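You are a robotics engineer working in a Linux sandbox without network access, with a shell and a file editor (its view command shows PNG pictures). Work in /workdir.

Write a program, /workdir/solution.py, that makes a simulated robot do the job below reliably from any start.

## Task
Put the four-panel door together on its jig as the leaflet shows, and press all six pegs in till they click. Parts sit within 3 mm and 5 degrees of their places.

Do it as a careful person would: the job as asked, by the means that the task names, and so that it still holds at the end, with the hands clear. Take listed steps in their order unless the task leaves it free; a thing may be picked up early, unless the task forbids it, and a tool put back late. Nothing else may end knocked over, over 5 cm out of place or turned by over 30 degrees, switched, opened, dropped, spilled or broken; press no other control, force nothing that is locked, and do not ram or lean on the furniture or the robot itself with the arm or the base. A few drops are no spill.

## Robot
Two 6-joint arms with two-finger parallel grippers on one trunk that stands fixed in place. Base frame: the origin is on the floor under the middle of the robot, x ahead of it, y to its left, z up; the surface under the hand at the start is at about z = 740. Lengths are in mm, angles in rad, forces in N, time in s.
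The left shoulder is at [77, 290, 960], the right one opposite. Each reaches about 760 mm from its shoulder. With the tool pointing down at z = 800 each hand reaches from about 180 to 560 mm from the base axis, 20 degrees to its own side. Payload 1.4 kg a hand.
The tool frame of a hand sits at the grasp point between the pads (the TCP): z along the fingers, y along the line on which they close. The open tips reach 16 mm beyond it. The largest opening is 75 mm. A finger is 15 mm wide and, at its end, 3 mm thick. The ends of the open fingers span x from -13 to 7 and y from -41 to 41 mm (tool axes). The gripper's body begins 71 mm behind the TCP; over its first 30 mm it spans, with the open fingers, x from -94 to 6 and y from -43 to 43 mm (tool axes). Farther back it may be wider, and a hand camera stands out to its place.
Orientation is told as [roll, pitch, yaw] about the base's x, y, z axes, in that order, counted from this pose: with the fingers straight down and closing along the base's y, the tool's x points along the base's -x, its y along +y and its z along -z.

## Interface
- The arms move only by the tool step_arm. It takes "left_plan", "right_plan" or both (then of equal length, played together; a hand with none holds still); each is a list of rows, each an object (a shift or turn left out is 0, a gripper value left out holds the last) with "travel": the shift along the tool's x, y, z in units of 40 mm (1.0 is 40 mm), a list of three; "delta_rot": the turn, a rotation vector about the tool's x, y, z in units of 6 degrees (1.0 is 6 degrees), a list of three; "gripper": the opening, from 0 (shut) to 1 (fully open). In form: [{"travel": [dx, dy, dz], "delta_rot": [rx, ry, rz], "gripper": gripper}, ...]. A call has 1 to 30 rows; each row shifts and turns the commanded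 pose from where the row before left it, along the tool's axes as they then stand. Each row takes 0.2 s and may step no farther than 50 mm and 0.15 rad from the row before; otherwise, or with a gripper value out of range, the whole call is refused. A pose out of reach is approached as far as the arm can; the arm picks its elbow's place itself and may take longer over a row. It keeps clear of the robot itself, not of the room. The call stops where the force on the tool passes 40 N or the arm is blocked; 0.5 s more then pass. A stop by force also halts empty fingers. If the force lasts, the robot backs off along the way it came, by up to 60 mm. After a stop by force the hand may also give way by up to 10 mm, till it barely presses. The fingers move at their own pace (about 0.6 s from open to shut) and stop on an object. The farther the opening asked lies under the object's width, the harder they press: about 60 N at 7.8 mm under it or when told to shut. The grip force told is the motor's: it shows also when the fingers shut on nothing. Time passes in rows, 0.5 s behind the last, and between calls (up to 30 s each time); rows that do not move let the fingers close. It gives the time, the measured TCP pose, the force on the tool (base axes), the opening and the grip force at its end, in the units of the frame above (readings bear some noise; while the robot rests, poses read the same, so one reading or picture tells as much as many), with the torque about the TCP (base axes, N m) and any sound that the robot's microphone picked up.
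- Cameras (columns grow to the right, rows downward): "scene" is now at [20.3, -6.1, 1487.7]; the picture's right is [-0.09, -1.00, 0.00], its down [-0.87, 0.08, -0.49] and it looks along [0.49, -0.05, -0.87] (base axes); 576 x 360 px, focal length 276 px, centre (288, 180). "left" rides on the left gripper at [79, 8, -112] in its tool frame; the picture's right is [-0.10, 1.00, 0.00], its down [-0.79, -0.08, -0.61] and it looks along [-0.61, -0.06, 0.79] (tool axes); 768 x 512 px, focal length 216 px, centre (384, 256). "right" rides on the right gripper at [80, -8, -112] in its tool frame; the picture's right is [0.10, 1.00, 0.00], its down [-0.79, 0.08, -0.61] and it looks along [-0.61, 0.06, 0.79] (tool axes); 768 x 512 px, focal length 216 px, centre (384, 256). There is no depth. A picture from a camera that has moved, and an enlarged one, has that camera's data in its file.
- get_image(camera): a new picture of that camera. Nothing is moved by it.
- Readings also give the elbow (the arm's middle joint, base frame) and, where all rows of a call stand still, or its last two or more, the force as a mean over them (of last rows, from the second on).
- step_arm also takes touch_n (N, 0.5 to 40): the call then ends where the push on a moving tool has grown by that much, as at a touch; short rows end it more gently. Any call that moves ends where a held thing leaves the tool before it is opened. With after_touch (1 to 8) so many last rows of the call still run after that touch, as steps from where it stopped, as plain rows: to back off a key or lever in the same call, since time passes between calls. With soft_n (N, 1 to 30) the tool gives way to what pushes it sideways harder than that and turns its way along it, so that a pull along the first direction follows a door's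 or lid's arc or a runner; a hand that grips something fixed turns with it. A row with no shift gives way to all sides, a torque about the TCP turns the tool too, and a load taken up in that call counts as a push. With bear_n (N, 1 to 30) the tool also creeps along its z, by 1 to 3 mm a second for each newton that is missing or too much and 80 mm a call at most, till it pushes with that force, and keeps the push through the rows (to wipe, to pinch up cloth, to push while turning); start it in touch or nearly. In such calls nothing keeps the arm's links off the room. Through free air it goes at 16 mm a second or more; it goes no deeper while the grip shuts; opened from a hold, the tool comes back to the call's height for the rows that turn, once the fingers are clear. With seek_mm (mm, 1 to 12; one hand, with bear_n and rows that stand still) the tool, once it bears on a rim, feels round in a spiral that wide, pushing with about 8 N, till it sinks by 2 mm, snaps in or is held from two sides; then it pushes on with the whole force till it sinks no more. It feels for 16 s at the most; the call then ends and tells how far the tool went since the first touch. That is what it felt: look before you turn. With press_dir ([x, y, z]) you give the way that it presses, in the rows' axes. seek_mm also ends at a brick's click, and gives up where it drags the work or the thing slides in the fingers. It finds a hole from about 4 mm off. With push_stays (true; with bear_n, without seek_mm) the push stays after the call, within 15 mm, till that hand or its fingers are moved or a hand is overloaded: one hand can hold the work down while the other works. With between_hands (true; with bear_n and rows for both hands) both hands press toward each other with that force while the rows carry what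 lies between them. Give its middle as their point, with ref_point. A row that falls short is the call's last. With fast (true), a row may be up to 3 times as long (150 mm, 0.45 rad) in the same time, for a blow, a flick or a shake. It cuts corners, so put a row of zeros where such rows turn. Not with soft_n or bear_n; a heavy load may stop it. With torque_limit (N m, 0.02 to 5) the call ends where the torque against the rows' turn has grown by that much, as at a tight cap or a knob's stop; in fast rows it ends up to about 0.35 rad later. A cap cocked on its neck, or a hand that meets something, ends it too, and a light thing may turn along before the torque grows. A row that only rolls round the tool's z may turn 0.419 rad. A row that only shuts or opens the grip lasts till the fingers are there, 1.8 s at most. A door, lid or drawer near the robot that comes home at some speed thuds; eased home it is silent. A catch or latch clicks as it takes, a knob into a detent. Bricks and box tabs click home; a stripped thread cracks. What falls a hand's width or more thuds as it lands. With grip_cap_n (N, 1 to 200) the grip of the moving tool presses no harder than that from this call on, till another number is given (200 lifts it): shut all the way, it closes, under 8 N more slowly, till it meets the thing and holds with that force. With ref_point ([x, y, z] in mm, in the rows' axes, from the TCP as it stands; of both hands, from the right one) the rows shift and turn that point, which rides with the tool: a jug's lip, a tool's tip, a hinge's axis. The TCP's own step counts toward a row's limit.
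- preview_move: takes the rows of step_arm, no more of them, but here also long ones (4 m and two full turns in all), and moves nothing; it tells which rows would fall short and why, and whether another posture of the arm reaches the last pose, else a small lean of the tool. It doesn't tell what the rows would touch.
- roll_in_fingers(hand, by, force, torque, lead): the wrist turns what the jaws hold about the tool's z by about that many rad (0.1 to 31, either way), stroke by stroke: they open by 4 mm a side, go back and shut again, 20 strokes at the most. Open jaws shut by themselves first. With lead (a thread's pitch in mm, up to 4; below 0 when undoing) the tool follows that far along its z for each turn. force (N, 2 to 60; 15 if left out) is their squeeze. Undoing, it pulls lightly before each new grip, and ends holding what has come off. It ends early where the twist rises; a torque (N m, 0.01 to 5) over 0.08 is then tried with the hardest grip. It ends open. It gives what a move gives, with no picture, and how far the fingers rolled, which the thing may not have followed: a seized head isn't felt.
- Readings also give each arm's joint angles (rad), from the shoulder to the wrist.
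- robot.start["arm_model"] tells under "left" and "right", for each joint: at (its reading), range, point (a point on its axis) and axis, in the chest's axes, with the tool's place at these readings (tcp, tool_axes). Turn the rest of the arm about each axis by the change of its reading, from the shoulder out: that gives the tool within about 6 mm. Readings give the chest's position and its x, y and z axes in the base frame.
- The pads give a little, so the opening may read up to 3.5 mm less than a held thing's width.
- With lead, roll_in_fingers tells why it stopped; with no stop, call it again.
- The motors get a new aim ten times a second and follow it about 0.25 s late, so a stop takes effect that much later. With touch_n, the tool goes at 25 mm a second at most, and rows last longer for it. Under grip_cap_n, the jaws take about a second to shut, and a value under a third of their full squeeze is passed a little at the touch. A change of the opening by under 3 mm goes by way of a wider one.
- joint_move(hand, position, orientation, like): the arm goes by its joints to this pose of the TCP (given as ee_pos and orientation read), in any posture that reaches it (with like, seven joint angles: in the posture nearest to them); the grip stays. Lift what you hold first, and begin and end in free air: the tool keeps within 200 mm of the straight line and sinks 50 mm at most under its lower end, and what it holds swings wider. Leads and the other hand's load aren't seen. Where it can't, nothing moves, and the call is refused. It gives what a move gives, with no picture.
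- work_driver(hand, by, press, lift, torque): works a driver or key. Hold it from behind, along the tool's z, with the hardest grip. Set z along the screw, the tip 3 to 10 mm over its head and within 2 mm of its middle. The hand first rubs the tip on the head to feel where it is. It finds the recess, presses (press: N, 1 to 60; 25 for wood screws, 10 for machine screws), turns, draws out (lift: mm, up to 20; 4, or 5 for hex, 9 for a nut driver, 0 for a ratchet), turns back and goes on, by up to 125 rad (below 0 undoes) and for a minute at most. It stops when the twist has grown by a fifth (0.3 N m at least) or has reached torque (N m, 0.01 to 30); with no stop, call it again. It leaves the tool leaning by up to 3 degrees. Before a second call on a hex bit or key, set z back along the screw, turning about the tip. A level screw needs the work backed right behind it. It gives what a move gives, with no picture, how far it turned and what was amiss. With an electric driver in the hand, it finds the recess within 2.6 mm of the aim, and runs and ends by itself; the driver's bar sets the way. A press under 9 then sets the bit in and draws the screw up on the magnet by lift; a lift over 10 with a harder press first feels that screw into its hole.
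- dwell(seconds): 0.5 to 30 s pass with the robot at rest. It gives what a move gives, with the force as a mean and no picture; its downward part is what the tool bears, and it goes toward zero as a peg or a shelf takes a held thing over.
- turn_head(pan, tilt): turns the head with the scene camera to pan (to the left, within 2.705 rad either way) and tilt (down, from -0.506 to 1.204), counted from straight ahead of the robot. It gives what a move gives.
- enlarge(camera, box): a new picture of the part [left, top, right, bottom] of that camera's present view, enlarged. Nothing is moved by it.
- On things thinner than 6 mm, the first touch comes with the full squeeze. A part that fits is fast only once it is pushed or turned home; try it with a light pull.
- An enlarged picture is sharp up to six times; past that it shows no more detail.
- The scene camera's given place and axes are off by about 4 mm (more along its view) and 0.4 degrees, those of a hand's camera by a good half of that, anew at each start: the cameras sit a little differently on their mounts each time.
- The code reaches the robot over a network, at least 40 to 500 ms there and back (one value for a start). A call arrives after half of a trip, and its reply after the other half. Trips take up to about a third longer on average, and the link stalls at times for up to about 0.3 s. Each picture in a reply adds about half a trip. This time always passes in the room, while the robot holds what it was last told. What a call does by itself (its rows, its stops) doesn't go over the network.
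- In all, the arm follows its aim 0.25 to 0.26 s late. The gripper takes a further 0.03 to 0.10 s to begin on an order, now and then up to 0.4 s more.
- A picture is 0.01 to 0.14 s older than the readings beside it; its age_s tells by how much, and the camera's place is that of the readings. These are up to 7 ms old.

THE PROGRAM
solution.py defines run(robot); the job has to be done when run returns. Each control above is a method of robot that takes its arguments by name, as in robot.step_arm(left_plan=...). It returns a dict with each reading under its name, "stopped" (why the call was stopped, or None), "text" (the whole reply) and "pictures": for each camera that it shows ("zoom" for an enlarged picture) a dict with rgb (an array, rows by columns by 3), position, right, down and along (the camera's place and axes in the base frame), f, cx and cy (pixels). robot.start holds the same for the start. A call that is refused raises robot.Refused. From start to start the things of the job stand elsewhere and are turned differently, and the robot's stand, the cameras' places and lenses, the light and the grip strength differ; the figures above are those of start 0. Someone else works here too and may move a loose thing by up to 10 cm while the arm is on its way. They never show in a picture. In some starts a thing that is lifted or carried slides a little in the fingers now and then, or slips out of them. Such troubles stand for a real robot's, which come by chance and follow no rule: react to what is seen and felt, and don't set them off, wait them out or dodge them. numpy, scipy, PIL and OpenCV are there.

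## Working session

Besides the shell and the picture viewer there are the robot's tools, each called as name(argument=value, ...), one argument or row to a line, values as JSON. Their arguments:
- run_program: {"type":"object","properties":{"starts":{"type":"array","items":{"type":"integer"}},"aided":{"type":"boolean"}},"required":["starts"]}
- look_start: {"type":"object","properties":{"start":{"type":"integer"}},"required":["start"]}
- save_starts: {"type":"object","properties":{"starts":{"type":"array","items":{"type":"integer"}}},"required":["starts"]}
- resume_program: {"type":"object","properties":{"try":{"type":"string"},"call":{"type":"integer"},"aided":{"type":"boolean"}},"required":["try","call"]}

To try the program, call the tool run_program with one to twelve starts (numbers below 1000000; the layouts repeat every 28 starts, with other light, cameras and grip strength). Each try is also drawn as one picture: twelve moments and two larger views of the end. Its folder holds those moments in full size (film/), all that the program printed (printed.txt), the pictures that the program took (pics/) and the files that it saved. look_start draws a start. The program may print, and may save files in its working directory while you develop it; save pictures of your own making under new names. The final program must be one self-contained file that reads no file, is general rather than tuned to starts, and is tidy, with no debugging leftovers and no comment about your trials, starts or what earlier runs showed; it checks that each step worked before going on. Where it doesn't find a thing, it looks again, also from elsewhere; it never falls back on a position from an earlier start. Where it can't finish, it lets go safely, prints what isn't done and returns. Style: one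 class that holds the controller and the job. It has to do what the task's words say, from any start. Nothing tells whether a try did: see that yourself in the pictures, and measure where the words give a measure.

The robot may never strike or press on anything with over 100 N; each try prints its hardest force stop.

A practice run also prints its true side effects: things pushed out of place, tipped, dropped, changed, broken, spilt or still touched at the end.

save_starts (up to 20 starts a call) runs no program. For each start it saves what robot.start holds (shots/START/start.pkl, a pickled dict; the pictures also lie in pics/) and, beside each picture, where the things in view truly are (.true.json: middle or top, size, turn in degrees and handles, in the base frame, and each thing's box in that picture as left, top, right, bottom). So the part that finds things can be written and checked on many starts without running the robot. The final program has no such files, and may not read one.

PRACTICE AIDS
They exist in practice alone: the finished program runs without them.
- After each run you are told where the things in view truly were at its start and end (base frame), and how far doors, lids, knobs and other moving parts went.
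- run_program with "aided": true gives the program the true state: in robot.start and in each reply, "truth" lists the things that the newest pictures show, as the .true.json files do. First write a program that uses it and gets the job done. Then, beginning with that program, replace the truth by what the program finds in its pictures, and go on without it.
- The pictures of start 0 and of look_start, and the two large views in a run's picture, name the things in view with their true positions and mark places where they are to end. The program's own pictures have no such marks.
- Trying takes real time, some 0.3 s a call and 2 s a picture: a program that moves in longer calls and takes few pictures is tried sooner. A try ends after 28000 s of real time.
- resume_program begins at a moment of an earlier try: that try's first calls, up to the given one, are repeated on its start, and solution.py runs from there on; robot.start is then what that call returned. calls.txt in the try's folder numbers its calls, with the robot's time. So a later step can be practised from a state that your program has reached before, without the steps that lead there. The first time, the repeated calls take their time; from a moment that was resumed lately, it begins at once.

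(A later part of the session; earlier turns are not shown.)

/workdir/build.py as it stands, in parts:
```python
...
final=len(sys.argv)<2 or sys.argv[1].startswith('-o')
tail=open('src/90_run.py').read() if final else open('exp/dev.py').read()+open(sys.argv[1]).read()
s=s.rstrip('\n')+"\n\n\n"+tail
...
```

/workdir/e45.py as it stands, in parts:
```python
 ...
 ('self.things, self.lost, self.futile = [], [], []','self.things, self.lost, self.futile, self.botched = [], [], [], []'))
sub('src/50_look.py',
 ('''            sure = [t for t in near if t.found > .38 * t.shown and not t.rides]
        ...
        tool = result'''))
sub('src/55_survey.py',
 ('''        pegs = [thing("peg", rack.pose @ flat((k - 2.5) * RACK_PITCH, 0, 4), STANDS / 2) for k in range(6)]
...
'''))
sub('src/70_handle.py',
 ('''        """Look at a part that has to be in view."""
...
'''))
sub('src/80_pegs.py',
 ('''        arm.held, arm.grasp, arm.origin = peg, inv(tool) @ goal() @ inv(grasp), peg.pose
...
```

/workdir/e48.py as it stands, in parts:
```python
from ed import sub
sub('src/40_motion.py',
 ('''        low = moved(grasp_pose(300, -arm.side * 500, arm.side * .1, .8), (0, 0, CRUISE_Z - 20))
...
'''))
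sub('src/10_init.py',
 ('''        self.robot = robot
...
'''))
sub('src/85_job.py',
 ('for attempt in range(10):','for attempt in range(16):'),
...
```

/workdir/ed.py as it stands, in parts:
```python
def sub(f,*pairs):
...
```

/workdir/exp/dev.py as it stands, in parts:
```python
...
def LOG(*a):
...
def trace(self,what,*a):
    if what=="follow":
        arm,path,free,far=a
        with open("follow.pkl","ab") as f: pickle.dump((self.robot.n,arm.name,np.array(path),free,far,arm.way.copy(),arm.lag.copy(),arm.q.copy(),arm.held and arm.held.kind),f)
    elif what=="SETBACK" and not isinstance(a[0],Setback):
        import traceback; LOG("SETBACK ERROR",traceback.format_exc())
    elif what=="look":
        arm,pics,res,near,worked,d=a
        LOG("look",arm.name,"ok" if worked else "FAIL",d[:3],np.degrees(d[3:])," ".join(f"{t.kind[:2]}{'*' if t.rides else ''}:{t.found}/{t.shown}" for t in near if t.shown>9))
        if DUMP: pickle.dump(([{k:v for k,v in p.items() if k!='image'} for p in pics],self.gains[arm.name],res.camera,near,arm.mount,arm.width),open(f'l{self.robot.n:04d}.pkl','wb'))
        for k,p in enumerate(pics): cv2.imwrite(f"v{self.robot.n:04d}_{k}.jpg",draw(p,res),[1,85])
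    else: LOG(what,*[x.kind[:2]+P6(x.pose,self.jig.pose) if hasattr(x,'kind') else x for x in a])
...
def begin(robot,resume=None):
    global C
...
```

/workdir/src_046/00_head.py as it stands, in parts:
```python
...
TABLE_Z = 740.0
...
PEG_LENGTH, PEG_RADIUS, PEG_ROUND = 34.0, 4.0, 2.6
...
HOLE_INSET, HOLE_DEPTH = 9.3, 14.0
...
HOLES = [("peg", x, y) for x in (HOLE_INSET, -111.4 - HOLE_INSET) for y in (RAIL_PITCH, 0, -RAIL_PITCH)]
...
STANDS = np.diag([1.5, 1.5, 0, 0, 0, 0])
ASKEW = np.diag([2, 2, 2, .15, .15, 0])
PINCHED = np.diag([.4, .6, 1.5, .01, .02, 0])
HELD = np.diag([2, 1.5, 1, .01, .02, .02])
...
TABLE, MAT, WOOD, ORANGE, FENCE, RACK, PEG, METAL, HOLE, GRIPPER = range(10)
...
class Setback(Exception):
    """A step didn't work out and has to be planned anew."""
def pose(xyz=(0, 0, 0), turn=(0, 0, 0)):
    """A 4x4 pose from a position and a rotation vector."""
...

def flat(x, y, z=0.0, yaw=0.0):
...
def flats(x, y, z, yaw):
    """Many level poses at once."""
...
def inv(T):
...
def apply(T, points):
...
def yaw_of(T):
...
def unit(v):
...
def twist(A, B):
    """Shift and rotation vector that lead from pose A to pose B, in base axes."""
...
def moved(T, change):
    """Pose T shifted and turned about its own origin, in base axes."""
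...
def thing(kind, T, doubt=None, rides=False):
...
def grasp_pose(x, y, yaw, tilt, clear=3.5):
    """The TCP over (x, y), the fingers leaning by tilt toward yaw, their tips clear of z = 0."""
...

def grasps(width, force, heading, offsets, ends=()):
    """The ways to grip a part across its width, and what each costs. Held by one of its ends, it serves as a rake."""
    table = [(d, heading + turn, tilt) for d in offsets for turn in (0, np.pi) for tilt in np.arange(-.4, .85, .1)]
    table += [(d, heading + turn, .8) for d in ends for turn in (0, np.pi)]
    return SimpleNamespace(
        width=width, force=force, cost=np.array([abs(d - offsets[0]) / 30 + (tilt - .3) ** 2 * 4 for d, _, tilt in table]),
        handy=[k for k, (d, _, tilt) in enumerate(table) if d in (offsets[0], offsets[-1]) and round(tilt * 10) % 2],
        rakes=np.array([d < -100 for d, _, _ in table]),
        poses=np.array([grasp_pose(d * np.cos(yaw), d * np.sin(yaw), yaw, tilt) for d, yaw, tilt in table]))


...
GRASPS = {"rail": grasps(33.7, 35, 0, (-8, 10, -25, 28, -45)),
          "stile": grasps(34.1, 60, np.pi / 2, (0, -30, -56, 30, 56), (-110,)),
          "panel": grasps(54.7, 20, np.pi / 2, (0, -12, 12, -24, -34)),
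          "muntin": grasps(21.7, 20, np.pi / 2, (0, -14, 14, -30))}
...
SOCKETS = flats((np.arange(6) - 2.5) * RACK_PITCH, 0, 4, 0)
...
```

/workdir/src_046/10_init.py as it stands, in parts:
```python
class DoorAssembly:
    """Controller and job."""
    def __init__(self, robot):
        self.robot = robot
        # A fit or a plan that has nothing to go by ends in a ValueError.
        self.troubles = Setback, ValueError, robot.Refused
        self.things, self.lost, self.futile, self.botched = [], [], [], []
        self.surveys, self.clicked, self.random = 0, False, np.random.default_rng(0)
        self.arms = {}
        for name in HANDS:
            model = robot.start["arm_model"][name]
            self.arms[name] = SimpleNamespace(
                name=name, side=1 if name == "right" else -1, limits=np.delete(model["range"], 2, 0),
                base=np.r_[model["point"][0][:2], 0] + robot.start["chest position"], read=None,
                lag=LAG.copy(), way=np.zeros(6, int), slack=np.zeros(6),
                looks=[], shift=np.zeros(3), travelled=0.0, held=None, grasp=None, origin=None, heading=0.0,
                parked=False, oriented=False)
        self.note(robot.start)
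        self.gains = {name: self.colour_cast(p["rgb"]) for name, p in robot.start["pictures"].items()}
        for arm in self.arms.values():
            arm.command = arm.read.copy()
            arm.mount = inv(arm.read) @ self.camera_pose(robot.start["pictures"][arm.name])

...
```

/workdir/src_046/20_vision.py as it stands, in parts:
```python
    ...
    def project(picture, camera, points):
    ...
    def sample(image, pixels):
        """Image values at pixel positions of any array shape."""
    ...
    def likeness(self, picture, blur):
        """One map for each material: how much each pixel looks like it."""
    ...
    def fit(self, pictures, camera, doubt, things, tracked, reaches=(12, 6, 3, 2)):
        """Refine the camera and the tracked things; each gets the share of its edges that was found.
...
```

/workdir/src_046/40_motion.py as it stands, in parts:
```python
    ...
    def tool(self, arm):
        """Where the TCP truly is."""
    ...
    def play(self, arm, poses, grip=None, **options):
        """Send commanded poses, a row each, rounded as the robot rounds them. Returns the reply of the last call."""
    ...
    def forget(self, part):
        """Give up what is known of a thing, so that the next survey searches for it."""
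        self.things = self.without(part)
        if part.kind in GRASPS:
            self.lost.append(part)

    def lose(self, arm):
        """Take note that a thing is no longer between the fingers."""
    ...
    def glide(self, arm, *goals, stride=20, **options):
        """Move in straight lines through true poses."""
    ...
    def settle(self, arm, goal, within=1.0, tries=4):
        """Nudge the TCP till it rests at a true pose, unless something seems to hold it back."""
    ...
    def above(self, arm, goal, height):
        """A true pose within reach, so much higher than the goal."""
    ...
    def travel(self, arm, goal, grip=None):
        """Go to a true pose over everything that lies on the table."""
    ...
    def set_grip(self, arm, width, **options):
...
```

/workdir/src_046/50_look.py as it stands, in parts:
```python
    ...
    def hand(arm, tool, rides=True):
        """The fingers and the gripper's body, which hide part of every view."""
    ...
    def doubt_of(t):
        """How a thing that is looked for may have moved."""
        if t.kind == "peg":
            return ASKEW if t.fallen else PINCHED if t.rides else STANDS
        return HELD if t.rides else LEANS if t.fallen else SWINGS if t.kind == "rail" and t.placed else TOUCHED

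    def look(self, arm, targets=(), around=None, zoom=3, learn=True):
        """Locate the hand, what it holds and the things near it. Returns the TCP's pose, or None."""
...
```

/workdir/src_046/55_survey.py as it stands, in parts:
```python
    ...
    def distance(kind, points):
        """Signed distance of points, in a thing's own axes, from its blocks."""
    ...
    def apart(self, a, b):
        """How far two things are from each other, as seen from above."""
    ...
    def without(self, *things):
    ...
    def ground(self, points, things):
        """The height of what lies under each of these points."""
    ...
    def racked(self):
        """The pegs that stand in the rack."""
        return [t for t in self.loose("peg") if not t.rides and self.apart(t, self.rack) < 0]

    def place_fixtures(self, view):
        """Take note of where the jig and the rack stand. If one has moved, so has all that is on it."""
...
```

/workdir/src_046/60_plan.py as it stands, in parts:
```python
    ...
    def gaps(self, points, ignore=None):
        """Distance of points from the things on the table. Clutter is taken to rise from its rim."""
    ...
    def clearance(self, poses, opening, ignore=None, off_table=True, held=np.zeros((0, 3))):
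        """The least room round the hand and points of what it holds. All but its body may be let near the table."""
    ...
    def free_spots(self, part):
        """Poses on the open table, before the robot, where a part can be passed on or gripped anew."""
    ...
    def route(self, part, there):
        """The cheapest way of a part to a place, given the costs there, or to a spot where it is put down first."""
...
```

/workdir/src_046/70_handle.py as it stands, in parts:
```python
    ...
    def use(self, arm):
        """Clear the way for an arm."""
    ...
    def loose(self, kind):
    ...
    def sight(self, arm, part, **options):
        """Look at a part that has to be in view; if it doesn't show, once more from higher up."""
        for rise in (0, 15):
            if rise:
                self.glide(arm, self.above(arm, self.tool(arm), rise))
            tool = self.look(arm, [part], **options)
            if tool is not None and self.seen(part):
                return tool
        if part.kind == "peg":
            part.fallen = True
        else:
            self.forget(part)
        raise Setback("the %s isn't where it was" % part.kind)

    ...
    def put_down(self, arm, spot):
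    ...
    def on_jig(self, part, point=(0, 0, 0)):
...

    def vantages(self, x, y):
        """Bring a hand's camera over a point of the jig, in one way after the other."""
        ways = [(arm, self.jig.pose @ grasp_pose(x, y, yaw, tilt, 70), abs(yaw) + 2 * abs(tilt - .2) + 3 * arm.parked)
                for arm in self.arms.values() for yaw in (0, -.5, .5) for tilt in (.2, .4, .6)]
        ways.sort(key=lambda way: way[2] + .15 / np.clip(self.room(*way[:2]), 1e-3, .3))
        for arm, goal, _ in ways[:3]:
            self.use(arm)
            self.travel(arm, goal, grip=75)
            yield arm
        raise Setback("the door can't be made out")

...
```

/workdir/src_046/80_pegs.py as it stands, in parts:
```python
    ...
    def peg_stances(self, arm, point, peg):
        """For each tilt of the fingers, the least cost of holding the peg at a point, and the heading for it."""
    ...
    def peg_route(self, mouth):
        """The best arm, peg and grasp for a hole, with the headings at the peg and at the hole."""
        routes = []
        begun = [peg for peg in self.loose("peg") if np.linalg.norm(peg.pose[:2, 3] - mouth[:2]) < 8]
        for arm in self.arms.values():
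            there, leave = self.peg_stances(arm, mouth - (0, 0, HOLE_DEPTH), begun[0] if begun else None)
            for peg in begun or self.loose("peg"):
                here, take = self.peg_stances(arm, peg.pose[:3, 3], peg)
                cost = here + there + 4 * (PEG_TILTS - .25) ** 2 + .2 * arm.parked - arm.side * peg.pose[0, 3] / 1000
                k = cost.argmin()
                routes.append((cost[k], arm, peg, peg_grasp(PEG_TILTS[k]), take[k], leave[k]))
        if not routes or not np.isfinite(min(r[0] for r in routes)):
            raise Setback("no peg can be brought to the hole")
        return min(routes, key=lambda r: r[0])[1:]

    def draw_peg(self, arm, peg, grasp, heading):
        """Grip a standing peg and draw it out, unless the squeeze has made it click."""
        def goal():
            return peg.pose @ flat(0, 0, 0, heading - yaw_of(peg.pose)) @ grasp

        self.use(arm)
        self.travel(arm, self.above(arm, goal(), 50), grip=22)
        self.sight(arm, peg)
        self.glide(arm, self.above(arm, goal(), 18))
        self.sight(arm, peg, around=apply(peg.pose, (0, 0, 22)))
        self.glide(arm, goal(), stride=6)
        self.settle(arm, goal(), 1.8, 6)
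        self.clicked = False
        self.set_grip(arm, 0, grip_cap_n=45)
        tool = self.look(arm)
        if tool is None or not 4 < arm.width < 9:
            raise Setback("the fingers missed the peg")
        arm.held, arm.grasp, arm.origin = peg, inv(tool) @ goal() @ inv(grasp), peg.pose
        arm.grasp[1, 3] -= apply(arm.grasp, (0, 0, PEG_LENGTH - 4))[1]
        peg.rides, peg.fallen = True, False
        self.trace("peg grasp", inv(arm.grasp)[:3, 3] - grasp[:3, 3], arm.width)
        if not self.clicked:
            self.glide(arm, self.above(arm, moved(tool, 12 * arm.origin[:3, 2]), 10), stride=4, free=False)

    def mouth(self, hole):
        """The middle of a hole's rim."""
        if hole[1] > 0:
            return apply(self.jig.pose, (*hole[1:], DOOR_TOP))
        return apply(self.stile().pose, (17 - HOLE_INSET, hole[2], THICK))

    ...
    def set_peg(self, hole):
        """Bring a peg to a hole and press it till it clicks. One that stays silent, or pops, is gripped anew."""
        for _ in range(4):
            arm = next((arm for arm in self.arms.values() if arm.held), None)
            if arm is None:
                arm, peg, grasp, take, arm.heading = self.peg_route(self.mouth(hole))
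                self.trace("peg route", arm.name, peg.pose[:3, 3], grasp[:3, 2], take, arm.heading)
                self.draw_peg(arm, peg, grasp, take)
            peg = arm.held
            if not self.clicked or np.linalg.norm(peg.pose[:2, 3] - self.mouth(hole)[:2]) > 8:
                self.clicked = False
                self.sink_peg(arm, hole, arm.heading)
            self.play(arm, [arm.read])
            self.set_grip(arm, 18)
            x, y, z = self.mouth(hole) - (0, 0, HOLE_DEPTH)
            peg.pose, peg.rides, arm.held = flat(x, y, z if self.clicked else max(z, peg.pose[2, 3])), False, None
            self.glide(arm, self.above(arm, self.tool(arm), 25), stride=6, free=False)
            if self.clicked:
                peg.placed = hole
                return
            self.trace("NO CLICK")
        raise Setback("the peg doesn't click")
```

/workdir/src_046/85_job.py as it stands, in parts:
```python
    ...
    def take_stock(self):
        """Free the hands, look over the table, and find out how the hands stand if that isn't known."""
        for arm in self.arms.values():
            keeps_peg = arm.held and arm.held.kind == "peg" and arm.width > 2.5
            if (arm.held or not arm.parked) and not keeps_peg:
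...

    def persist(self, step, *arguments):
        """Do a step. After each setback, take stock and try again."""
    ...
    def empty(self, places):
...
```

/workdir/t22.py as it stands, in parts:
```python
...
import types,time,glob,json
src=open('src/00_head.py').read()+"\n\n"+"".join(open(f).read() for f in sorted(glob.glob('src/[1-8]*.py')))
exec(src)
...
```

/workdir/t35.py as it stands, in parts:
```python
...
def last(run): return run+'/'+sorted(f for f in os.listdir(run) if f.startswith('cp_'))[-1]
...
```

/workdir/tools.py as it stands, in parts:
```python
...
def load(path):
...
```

```bash
cd /workdir && cat tools.py; cat > t58.py <<'E'
from off import *
ims=[]
for s in (57,61,91,93):
    v,things,gains=pickle.load(open(f'runs/035_start{s}/view.pkl','rb'))
    jig=things[0]; mid=apply(jig.pose,(-60,-150,0))
    t=min(v.tiles,key=lambda p:np.abs((DoorAssembly.project(p,v.camera,mid)-(288,180))/(288,180)).max())
    u=DoorAssembly.project(t,v.camera,mid).astype(int)
    im=cv2.copyMakeBorder(t['rgb'],200,200,200,200,0)[u[1]+200-110:u[1]+200+110,u[0]+200-110:u[0]+200+110]
    ims.append(cv2.resize(im,None,fx=2.6,fy=2.6,interpolation=cv2.INTER_CUBIC)[...,::-1])
cv2.imwrite('o.png',np.vstack([np.hstack(ims[:2]),np.hstack(ims[2:])]))
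E
python3 t58.py; grep -h "drop at" runs/035_start*/log.txt | head -30; sed -n '/^\[40[0-9]\]/,/^\[47[0-9]\]/p' runs/046_start1063/log.txt | cut -c1-230; grep -B6 -A8 "arm was blocked" runs/046_start1049/log.txt | cut -c1-200
```

```text
import numpy as np, cv2, json, glob, os
def montage(paths, cols, out, scale=1.0, labels=None):
    ims=[cv2.imread(p) if isinstance(p,str) else p for p in paths]
    ims=[cv2.resize(i,None,fx=scale,fy=scale,interpolation=cv2.INTER_AREA if scale<1 else cv2.INTER_CUBIC) for i in ims]
    h=max(i.shape[0] for i in ims); w=max(i.shape[1] for i in ims)
    rows=(len(ims)+cols-1)//cols
    M=np.zeros((rows*h,cols*w,3),np.uint8)
    for k,i in enumerate(ims):
        r,c=divmod(k,cols); M[r*h:r*h+i.shape[0],c*w:c*w+i.shape[1]]=i
        if labels: cv2.putText(M,str(labels[k]),(c*w+4,r*h+16),0,0.55,(0,255,255),2)
    cv2.imwrite(out,M)
def load(path):
    p=json.load(open(path[:-4]+'.json')); p={k:(np.array(v) if isinstance(v,list) else v) for k,v in p.items()}
    p['rgb']=cv2.imread(path)[:,:,::-1].copy(); return p
def proj(p,X):
    d=np.asarray(X,float)-p["position"]; z=d@p["along"]
    return np.stack([p["cx"]+p["f"]*(d@p["right"])/z,p["cy"]+p["f"]*(d@p["down"])/z],-1)
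def back(p,u,z):
    u=np.asarray(u,float)
    d=p['along']+((u[...,0:1]-p['cx'])*p['right']+(u[...,1:2]-p['cy'])*p['down'])/p['f']
    return p['position']+d*((z-p['position'][2])/d[...,2:3])
def ortho(p,z,x0,x1,y0,y1,s=4,grid=10,gain=1.5):
    ys=np.arange(y1,y0,-1/s); xs=np.arange(x1,x0,-1/s)
    X,Y=np.meshgrid(xs,ys,indexing='ij'); u=proj(p,np.stack([X,Y,np.full_like(X,z)],-1)).astype(np.float32)-0.5
    im=cv2.remap(p['rgb'][:,:,::-1].copy(),u[...,0],u[...,1],cv2.INTER_CUBIC)
    im=np.clip(im*gain,0,255).astype(np.uint8)
    for x in range(int(np.ceil(x0/grid))*grid,int(x1),grid):
        r=int(round((x1-x)*s)); cv2.putText(im,str(x),(0,r),0,.35,(0,255,255),1)
        for y in range(int(np.ceil(y0/grid))*grid,int(y1),grid):
            c=int(round((y1-y)*s)); cv2.circle(im,(c,r),1,(255,255,0),-1)
    for y in range(int(np.ceil(y0/grid))*grid,int(y1),grid*2):
        c=int(round((y1-y)*s)); cv2.putText(im,str(y),(c-8,10),0,.35,(0,255,255),1)
    return im
import pickle
from exp_base import rpy
def camT(p):
    T=np.eye(4); T[:3,:3]=np.stack([p['right'],p['down'],p['along']],1); T[:3,3]=p['position']; return T
def mount(start,h):
    d=pickle.load(open(f'shots/{start}/start.pkl','rb')); T=np.eye(4); T[:3,:3]=rpy(d[h+'_orientation']); T[:3,3]=d[h+'_ee_pos']
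    return np.linalg.inv(T)@camT(d['pictures'][h])
def raw_of(run,n,hand):
    import glob
    v=cv2.resize(cv2.imread(f'{run}/v{n:04d}_0.jpg',0),(96,64)).astype(float)
    fs=[f for f in glob.glob(f'{run}/pics/*_{hand}.png') if n-5<=int(f.split('/')[-1].split('_')[0])<=n*1.6+60]
    return max(fs,key=lambda f:np.corrcoef(v.ravel(),cv2.resize(cv2.imread(f,0),(96,64)).ravel())[0,1])
[42] drop at [ 580.8 -179.4  788.3]
[56] drop at [ 552.3 -166.1  788.1]
[69] drop at [ 531.8 -212.1  787.3]
[85] drop at [ 486.1 -205.4  793.3]
[98] drop at [ 454.7 -219.7  788.1]
[115] drop at [ 418.6 -233.9  790.2]
[41] drop at [ 581.3 -163.2  794.1]
[60] drop at [ 553.3 -139.2  789.2]
[76] drop at [ 536.7 -162.9  799.7]
[89] drop at [ 506.4 -112.5  798.8]
[102] drop at [ 450.8 -182.2  792.4]
[117] drop at [ 459.1 -170.3  791.8]
[41] drop at [ 590.3 -167.3  806.1]
[59] drop at [ 560.5 -120.8  794.2]
[77] drop at [ 556.7 -128.3  801. ]
[95] drop at [ 490.3 -169.1  800.7]
[111] drop at [ 467.6 -161.3  797.4]
[127] drop at [ 426.3 -186.   799.5]
[41] drop at [ 575.3 -103.4  788. ]
[54] drop at [ 547.  -152.   790.6]
[67] drop at [ 540.1 -141.5  785.2]
[80] drop at [ 498.6 -108.7  792.5]
[93] drop at [ 475.6 -134.6  789.3]
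[106] drop at [ 476.8 -154.8  795. ]
[400] look right ok [-0.2 -1.4  0.9] [-0.3 -0.1 -0.1] pa:106/106
[402] look right ok [ 0.1 -0.   0.2] [ 0.1 -0.  -0. ] pa:106/106
[403] lowered [ 9.2 -9.1 11.2 -1.4 -1.4 -0.4]
[404] pushed [12.4 -6.9 10.3 -1.3 -1.8  0.2]
[414] found pa(4.0 -510.7 0.0 | 0.0 0.0 112.2) 0.95 168 170
[414] found st(-264.9 103.0 0.0 | 0.0 0.0 1.9) 0.94 285 286
[414] stroked [ 554.2 -612.6] 112 [-2.8 -1.8] 13
[414] route ('panel', -88.7, -56) 5.953917702255942 right [ 554.2 -612.6] [ 0.  24.  20.4] [-0.  -0.6 -0.8] False
[416] look right ok [ 0.1 -0.6  0.7] [ 0.  -0.3 -0. ] pa:106/106
[418] look right ok [ 0.1 -0.1  0.8] [ 0.1 -0.1  0. ] pa:110/111
[420] SETBACK the fingers missed the panel
[431] found pa(6.2 -511.1 0.0 | 0.0 0.0 112.3) 0.95 168 169
[431] found st(-263.2 103.3 0.0 | 0.0 0.0 2.0) 0.94 300 300
[431] route ('panel', -88.7, -56) 8.774866566913776 right [ 554.6 -610.5] [ 0.  24.  20.4] [-0.  -0.6 -0.8] False
[433] look right ok [ 0.  -0.1  0.2] [ 0.1 -0.1 -0. ] pa:106/106
[435] look right ok [ 0.  0. -0.] [ 0. -0.  0.] pa:111/111
[437] SETBACK the fingers missed the panel
[448] found pa(6.9 -511.9 0.0 | 0.0 0.0 113.4) 0.95 159 169
[448] found st(-263.1 103.6 0.0 | 0.0 0.0 2.0) 0.94 300 300
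[448] route None 8.91081056875737 right [ 554.3 -610.3] [ 0.   0.  19.9] [-0.  -0.6 -0.8] (array([ 300., -200.]), np.float64(3.141592653589793))
[450] look right ok [-0.2  0.1 -0.5] [ 0.1 -0.  -0. ] pa:106/106
[452] look right ok [0.  0.  0.1] [ 0.1 -0.1  0. ] pa:108/111
[454] SETBACK the fingers missed the panel
[465] found pa(5.3 -513.9 0.0 | 0.0 0.0 111.7) 0.95 162 169
[465] found st(-264.9 103.1 0.0 | 0.0 0.0 1.9) 0.94 287 287
[465] route None 12.189404195923743 right [ 554.9 -611.2] [ 0.   0.  19.3] [-0.  -0.7 -0.7] (array([ 300., -200.]), np.float64(3.141592653589793))
[467] look right ok [-0.1  0.3  0.2] [ 0.1 -0.   0. ] pa:104/106
[469] look right ok [ 0.1 -0.   0.3] [ 0. -0.  0.] pa:102/111
[475] look right FAIL [ 0.1 -0.4 -0.1] [ 0.  -1.4 -0.2] pa:20/45
[597] peg grasp [-2.  -0.  -3.3] 6.5
[601] look right ok [ 1.4 -0.9 -1.7] [-0.1 -0.1  0. ] ji:294/308 pe*:55/60 ra:45/52 pa:28/36 mu:18/21 pa:13/14
[601] peg grasp [19.6  0.2 27.7] [-0.7 -0.  -0.7] 6.5
[604] look right ok [0.5 0.  0.1] [-0.   0.1  0.1] ji:289/317 pe*:56/60 ra:50/60 pa:54/54 mu:33/35 pa:16/26
[607] look right ok [0.3 0.1 0.1] [-0.  -0.  -0.1] ji:137/159 pe*:10/11 ra:33/35 pa:39/47 mu:22/29 pa:14/23
[607] peg at [ 2.7  1.  -9.8] [-0.7  0.1  0.3] st(-128.7 0.3 8.0 | 0.0 0.0 0.3)
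[608] STOPPED stopped in row 3 (right hand): the arm was blocked; the commanded pose is now the measured one
[608] SOUND heard: snap | stops so far: 1 | stopped in row 3 (right hand): the arm was blocked; the commanded pose is now the measured o snap
[611] checkpoint 13 t=1122
[611] cpu 163 wall 1897
[611] ===== ('peg', 9.3, 0)
[611] peg route right [ 623.7 -248.6  744. ] [ 0.6  0.  -0.8] 0.09120445319447382 0.42619679065301275
[613] look right ok [ 0.6 -2.1  0.5] [ 0.1  0.  -0. ] ji:319/353 ra:35/36 pe:31/49 pe:32/47 pe:45/45 ra:34/34 ra:15/15 pa:18/24 mu:24/24
[616] look right ok [-0.5  0.8 -0.2] [-0.   0.1  0.1] ji:329/451 ra:58/69 pe:38/65 pe:71/94 pe:82/88 ra:38/38 ra:15/15 pa:15/20 mu:24/24
[621] look right ok [ 0.1 -0.   0.1] [-0.1 -0.1  0. ] ji:273/337 ra:28/28 pe:34/47 pe:25/37 ra:34/34 ra:11/11 pa:10/11 pa:36/42 mu:20/20
[621] peg grasp [ 0.6  0.  -1.3] 6.5
```

View /workdir/o.png

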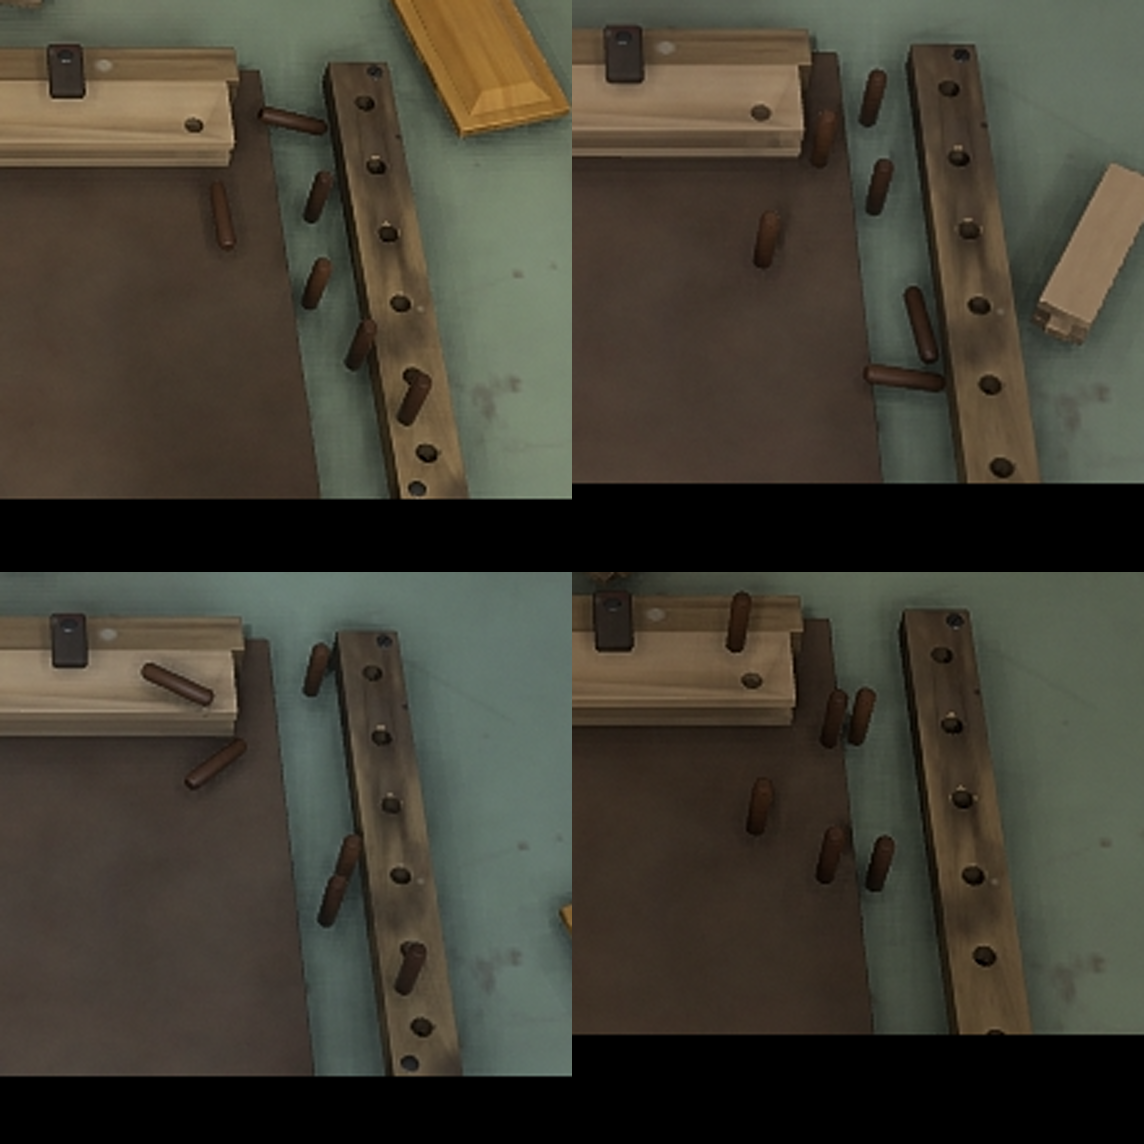

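```bash
cd /workdir && python3 - <<'E'
from ed import sub
sub('src/00_head.py',
('''ASKEW = np.diag([2, 2, 2, .15, .15, 0])
''','''LIES = np.diag([.7, 2, 2, .15, .03, 0])
ASKEW = np.diag([2, 2, 2, .15, .15, 0])
'''),
('''def grasps(width''','''def peg_pose(middle, axis):
    """The pose of a peg, which has its origin at its foot. Unless it is upright, its x points downward."""
    return flat(*middle, np.arctan2(axis[1], axis[0])) @ pose(turn=(0, np.arccos(axis[2]), 0)) @ flat(0, 0, -PEG_LENGTH / 2)


def upright(peg):
    return peg.pose[2, 2] > .8


def grasps(width'''))
sub('src/10_init.py',('self.things, self.lost, self.futile, self.botched = [], [], [], []','self.things, self.lost, self.lost_pegs, self.futile, self.botched = [], [], [], [], []'))
sub('src/40_motion.py',('''so that the next survey searches for it."""
        self.things = self.without(part)
        if part.kind in GRASPS:
            self.lost.append(part)
''','''so that it is searched for."""
        self.things = self.without(part)
        (self.lost_pegs if part.kind == "peg" else self.lost).append(part)
'''))
sub('src/50_look.py',('PINCHED if t.rides else STANDS\n','PINCHED if t.rides else STANDS if upright(t) else LIES\n'))
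sub('src/55_survey.py',('''        return [t for t in self.loose("peg") if not t.rides and self.apart(t, self.rack) < 0]
''','''        return [t for t in self.loose("peg")
                if not t.rides and self.distance("rack", apply(inv(self.rack.pose) @ t.pose, (0, 0, 3))) < 0]
'''))
sub('src/70_handle.py',('''        if part.kind == "peg":
            part.fallen = True
''','''        if part.kind == "peg" and (part.rides or not part.fallen):
            part.fallen = True
'''),
('def vantages(self, x, y):','def vantages(self, x, y, height=70):'),
('grasp_pose(x, y, yaw, tilt, 70)','grasp_pose(x, y, yaw, tilt, height)'))
sub('src/80_pegs.py',
('''        begun = [peg for peg in self.loose("peg") if np.linalg.norm(peg.pose[:2, 3] - mouth[:2]) < 8]
        for arm in self.arms.values():
            there, leave = self.peg_stances(arm, mouth - (0, 0, HOLE_DEPTH), begun[0] if begun else None)
            for peg in begun or self.loose("peg"):
''','''        astray = [peg for peg in self.without(*self.racked()) if peg.kind == "peg" and not peg.placed]
        astray.sort(key=lambda peg: np.linalg.norm(peg.pose[:3, 3] - mouth))
        for arm in self.arms.values():
            there, leave = self.peg_stances(arm, mouth - (0, 0, HOLE_DEPTH), astray[0] if astray else None)
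            for peg in astray[:1] or self.racked():
'''),
('''        """The best arm, peg and grasp for a hole, with the headings at the peg and at the hole."""''',
'''        """The best arm, peg and grasp for a hole, with the headings at the peg and at the hole. Pegs in the rack come last."""'''),
('''    def draw_peg(self, arm, peg, grasp, heading):
        """Grip a standing peg and draw it out, unless the squeeze has made it click."""
        def goal():
            return peg.pose @ flat(0, 0, 0, heading - yaw_of(peg.pose)) @ grasp

        self.use(arm)
        self.travel(arm, self.above(arm, goal(), 50), grip=22)
        self.sight(arm, peg)
        self.glide(arm, self.above(arm, goal(), 18))
        self.sight(arm, peg, around=apply(peg.pose, (0, 0, 22)))
        self.glide(arm, goal(), stride=6)
        self.settle(arm, goal(), 1.8, 6)
''','''    def draw_peg(self, arm, peg, grasp, opening=22):
        """Grip a peg and draw it out, unless the squeeze has made it click."""
        self.use(arm)
        self.travel(arm, self.above(arm, peg.pose @ grasp, 50), grip=opening)
        self.sight(arm, peg)
        self.glide(arm, self.above(arm, peg.pose @ grasp, 18))
        self.sight(arm, peg, around=apply(peg.pose, (0, 0, 22)))
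        self.glide(arm, peg.pose @ grasp, stride=6, free=upright(peg))
        self.settle(arm, peg.pose @ grasp, 1.8, 6)
'''),
('inv(tool) @ goal() @ inv(grasp), peg.pose','inv(tool) @ peg.pose, peg.pose'),
('moved(tool, 12 * arm.origin[:3, 2]), 10)','moved(tool, 12 * upright(peg) * peg.pose[:3, 2]), 10)'),
('''    def mouth(self, hole):''','''    def peg_view(self, lost, x, y):
        """A hand's view from over a point of the jig, and how much each pixel looks like a peg that isn't known."""
        for arm in self.vantages(x, y, 90):
            if (tool := self.look(arm)) is not None:
                camera = tool @ arm.mount
                picture = self.picture(arm.name, self.robot.start["pictures"][arm.name], camera,
                                       (*lost.pose[:2, 3], TABLE_Z), (2, 1.4)[lost.searches % 2])
                peggy = self.likeness(picture, 1)[..., PEG].copy()
                for peg in (t for t in self.things if t.kind == "peg"):
                    ends = self.project(picture, camera, apply(peg.pose, [(0, 0, 12), (0, 0, PEG_LENGTH - 3)]))
                    width = 12 * picture["f"] / np.linalg.norm(peg.pose[:3, 3] - camera[:3, 3])
                    cv2.line(peggy, *ends.astype(int).tolist(), 0, int(width) + 1)
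                return SimpleNamespace(picture=picture, camera=camera, peggy=peggy, hand=self.hand(arm, tool, False))

    def peg_guesses(self, views, around):
        """The likeliest poses of a peg round a point: standing or lying on what is there, or stuck in a socket or a hole."""
        def peggy(points):
            return sum(self.sample(view.peggy, self.project(view.picture, view.camera, points)) for view in views)

        def grounded(points):
            points = points.reshape(-1, 3) * (1, 1, 0) + (0, 0, TABLE_Z)
            return np.c_[points[:, :2], self.ground(points, [t for t in self.things if t.kind != "peg"]) + PEG_RADIUS]

        steps, turns = np.arange(-200, 200, 2), flats(0, 0, 0, np.arange(24) * np.pi / 12)[:, :3, 0]
        feet = grounded(around + np.stack(np.meshgrid(steps, steps, 0), -1))
        feet = feet[np.argsort(-peggy(feet))[:400], None]
        heads = grounded(feet + 24 * turns).reshape(len(feet), -1, 3)
        axes = unit(np.concatenate([heads, feet + (0, 0, 24)], 1) - feet)
        middles, axes = (feet + 13 * axes).reshape(-1, 3), axes.reshape(-1, 3)
        line = middles[:, None] + axes[:, None] * np.linspace(-13, 13, 6)[:, None]
        score = peggy(line).mean(1) - sum(peggy(middles + end * axes) for end in (-23, 23)) / 6
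        for view in views:
            aside = 7 * unit(np.cross(axes, middles - view.camera[:3, 3]))[:, None]
            score -= self.sample(view.peggy, self.project(view.picture, view.camera, [line - aside, line + aside])).mean((0, 2))
        stuck = [flat(*self.mouth(hole) - (0, 0, depth)) for hole in self.empty(HOLES) for depth in (4, 10)]
        return [peg_pose(middles[k], axes[k]) for k in np.argsort(-score)[:25]] + stuck + list(self.rack.pose @ SOCKETS)

    def find_peg(self, lost):
        """Look from two sides for a peg about where it was lost."""
        x, y, _ = self.on_jig(lost) + self.random.uniform(-60, 60, 3) * bool(lost.searches)
        views = [self.peg_view(lost, min(x, -30), y + aside) for aside in (-70, 70)]
        self.trace("peg views", views, lost)
        best, most, lost.searches = None, 8, lost.searches + 1
        for T in self.peg_guesses(views, lost.pose[:3, 3]):
            peg, proofs = thing("peg", T), []
            peg.doubt = self.doubt_of(peg)
            for view in views * 2:
                self.fit([view.picture], view.camera, np.zeros((6, 6)), self.things + view.hand + [peg], [peg], (2,))
                proofs.append(peg.found - .5 * peg.shown)
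            known = any(t.kind == "peg" and np.linalg.norm(twist(t.pose, peg.pose)[:2]) < 6 for t in self.things)
            if sum(proofs[2:]) > most and not known:
                best, most = peg, sum(proofs[2:])
        self.trace("peg searched", lost, best, most)
        if best is None:
            raise Setback("a peg is lost from sight")
        best.doubt = best.doubt / 2
        return best

    def stand_up(self, peg):
        """Stand a lying peg beside the rack. That takes a slanting grasp; if it has no room, the peg is laid there first."""
        level = peg_pose((0, 0, PEG_RADIUS), (1, 0, 0))
        ways = inv(level) @ [grasp_pose(x, 0, 0, tilt, .5) for x, tilt in ((12, -.65), (5, -.3), (0, 0), (-3, .3), (-5, .6))]
        lies = np.array([peg_pose(apply(peg.pose, (0, 0, PEG_LENGTH / 2)), end * peg.pose[:3, 2]) for end in (1, -1)])
        spots = self.free_spots(peg)
        spots = spots[np.argsort(np.linalg.norm(spots[:, :3, 3] - self.rack.pose[:3, 3], axis=1))[:400]]

        def cost(arm, poses, margin):
            room, gap = self.room(arm, poses), self.clearance(poses, 16, peg, False)
            return np.where((room > .05) & (gap > 0), .15 / np.clip(room, .01, .3) + margin / np.clip(gap, 1, 20), np.inf)

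        routes = []
        for arm, (k, grasp) in itertools.product(self.arms.values(), enumerate(ways)):
            places = spots @ (level if k else flat(0, 0, 5))
            here, there = cost(arm, lies @ grasp, 3), cost(arm, places @ grasp, 10) + cost(arm, places @ ways[0], 10)
            there += 60 / self.gaps(spots[:, :3, 3], peg)
            routes.append((here.min() + there.min() + 8 * bool(k), arm, lies[here.argmin()], grasp, places[there.argmin()]))
        least, arm, peg.pose, grasp, place = min(routes, key=lambda route: route[0])
        self.trace("stand up", [round(float(r[0]), 1) for r in routes], peg, place[:3, 3], place[:3, 2])
        if not np.isfinite(least):
            self.forget(peg)
            raise Setback("a fallen peg can't be gripped")
        self.draw_peg(arm, peg, grasp, 16)
        self.put_down(arm, place)
        self.forget(peg)

    def gather_pegs(self):
        """Find the pegs that were lost, and stand up those that lie."""
        for _ in range(6):
            while self.lost_pegs:
                self.things.append(self.find_peg(self.lost_pegs[-1]))
                self.lost_pegs.pop()
            lying = [peg for peg in self.loose("peg") if not upright(peg)]
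            if not lying:
                return
            self.stand_up(lying[0])
        raise Setback("a peg doesn't stay upright")

    def mouth(self, hole):'''),
('''                arm, peg, grasp, take, arm.heading = self''','''                self.gather_pegs()
                arm, peg, grasp, take, arm.heading = self'''),
('''                self.draw_peg(arm, peg, grasp, take)
''','''                peg.pose = peg.pose @ flat(0, 0, 0, take - yaw_of(peg.pose))
                self.draw_peg(arm, peg, grasp)
'''))
sub('src/85_job.py',('arm.held.kind == "peg" and arm.width > 2.5','arm.held.kind == "peg" and arm.width > 2.5 and arm.heading is not None'))
sub('src/10_init.py',('heading=0.0','heading=None'))
sub('src/80_pegs.py',('''        self.draw_peg(arm, peg, grasp, 16)
''','''        arm.heading = None
        self.draw_peg(arm, peg, grasp, 16)
'''))
sub('exp/dev.py',('''    elif what=="look":''','''    elif what=="peg views":
        views,lost=a
        pickle.dump(([SimpleNamespace(**{**v.__dict__,'picture':{k:x for k,x in v.picture.items() if k!='image'},'gain':v.picture['image'].sum((0,1))/v.picture['rgb'].sum((0,1))}) for v in views],lost,self.things),open(f'pv{self.robot.n:04d}.pkl','wb'))
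    elif what=="look":'''))
E
cat > exp/e34.py <<'E'
# pegs dropped on purpose, found, stood up, and put back into their sockets
RESUME=None; DUMP=False
def run(robot):
    c,res=begin(robot,None)
    rng=np.random.default_rng(int(os.getcwd().split("start")[-1]))
    def take(k):
        arm=next((a for a in c.arms.values() if a.held),None)
        if arm: return arm,arm.held
        c.gather_pegs()
        arm,peg,grasp,take,arm.heading=c.peg_route(c.mouth(HOLES[k%3]))
        peg.pose=peg.pose@flat(0,0,0,take-yaw_of(peg.pose))
        c.draw_peg(arm,peg,grasp); return arm,peg
    try:
        for arm in c.arms.values(): c.persist(c.calibrate,arm)
        c.persist(c.take_stock)
        for k in range(3):
            arm,peg=c.persist(take,k)
            here=c.tool(arm)
            there=flat(*c.mouth(HOLES[k%3]),arm.heading)@flat(0,0,20)@inv(arm.grasp)
            d=unit((there-here)[:3,3]*(1,1,0))*rng.uniform(0,110)+(-rng.uniform(0,60),0,rng.uniform(25,40))
            c.travel(arm,moved(here,d)@pose(turn=(0,rng.choice([0,.3,.3]),0))); LOG("drop at",(c.tool(arm)@arm.grasp)[:3,3])
            c.set_grip(arm,30)
            try: c.lose(arm)
            except Setback: pass
            arm,peg=c.persist(take,k); LOG("RECOVERED",k); print("recovered",k)
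            c.clicked=False; c.persist(c.sink_peg,arm,HOLES[k],arm.heading)
            c.play(arm,[arm.read]); c.set_grip(arm,18)
            peg.pose,peg.rides,arm.held,peg.placed=flat(*c.mouth(HOLES[k])[:2],peg.pose[2,3]),False,None,HOLES[k]
            c.glide(arm,c.above(arm,c.tool(arm),25),stride=6,free=False)
    except (OverBudget,Setback) as e: print("END",repr(e))
DoorAssembly.press=lambda s,a,f:{"stopped":True}
LIMIT=330
E
python3 build.py exp/e34.py
```

```text
(no output)
```

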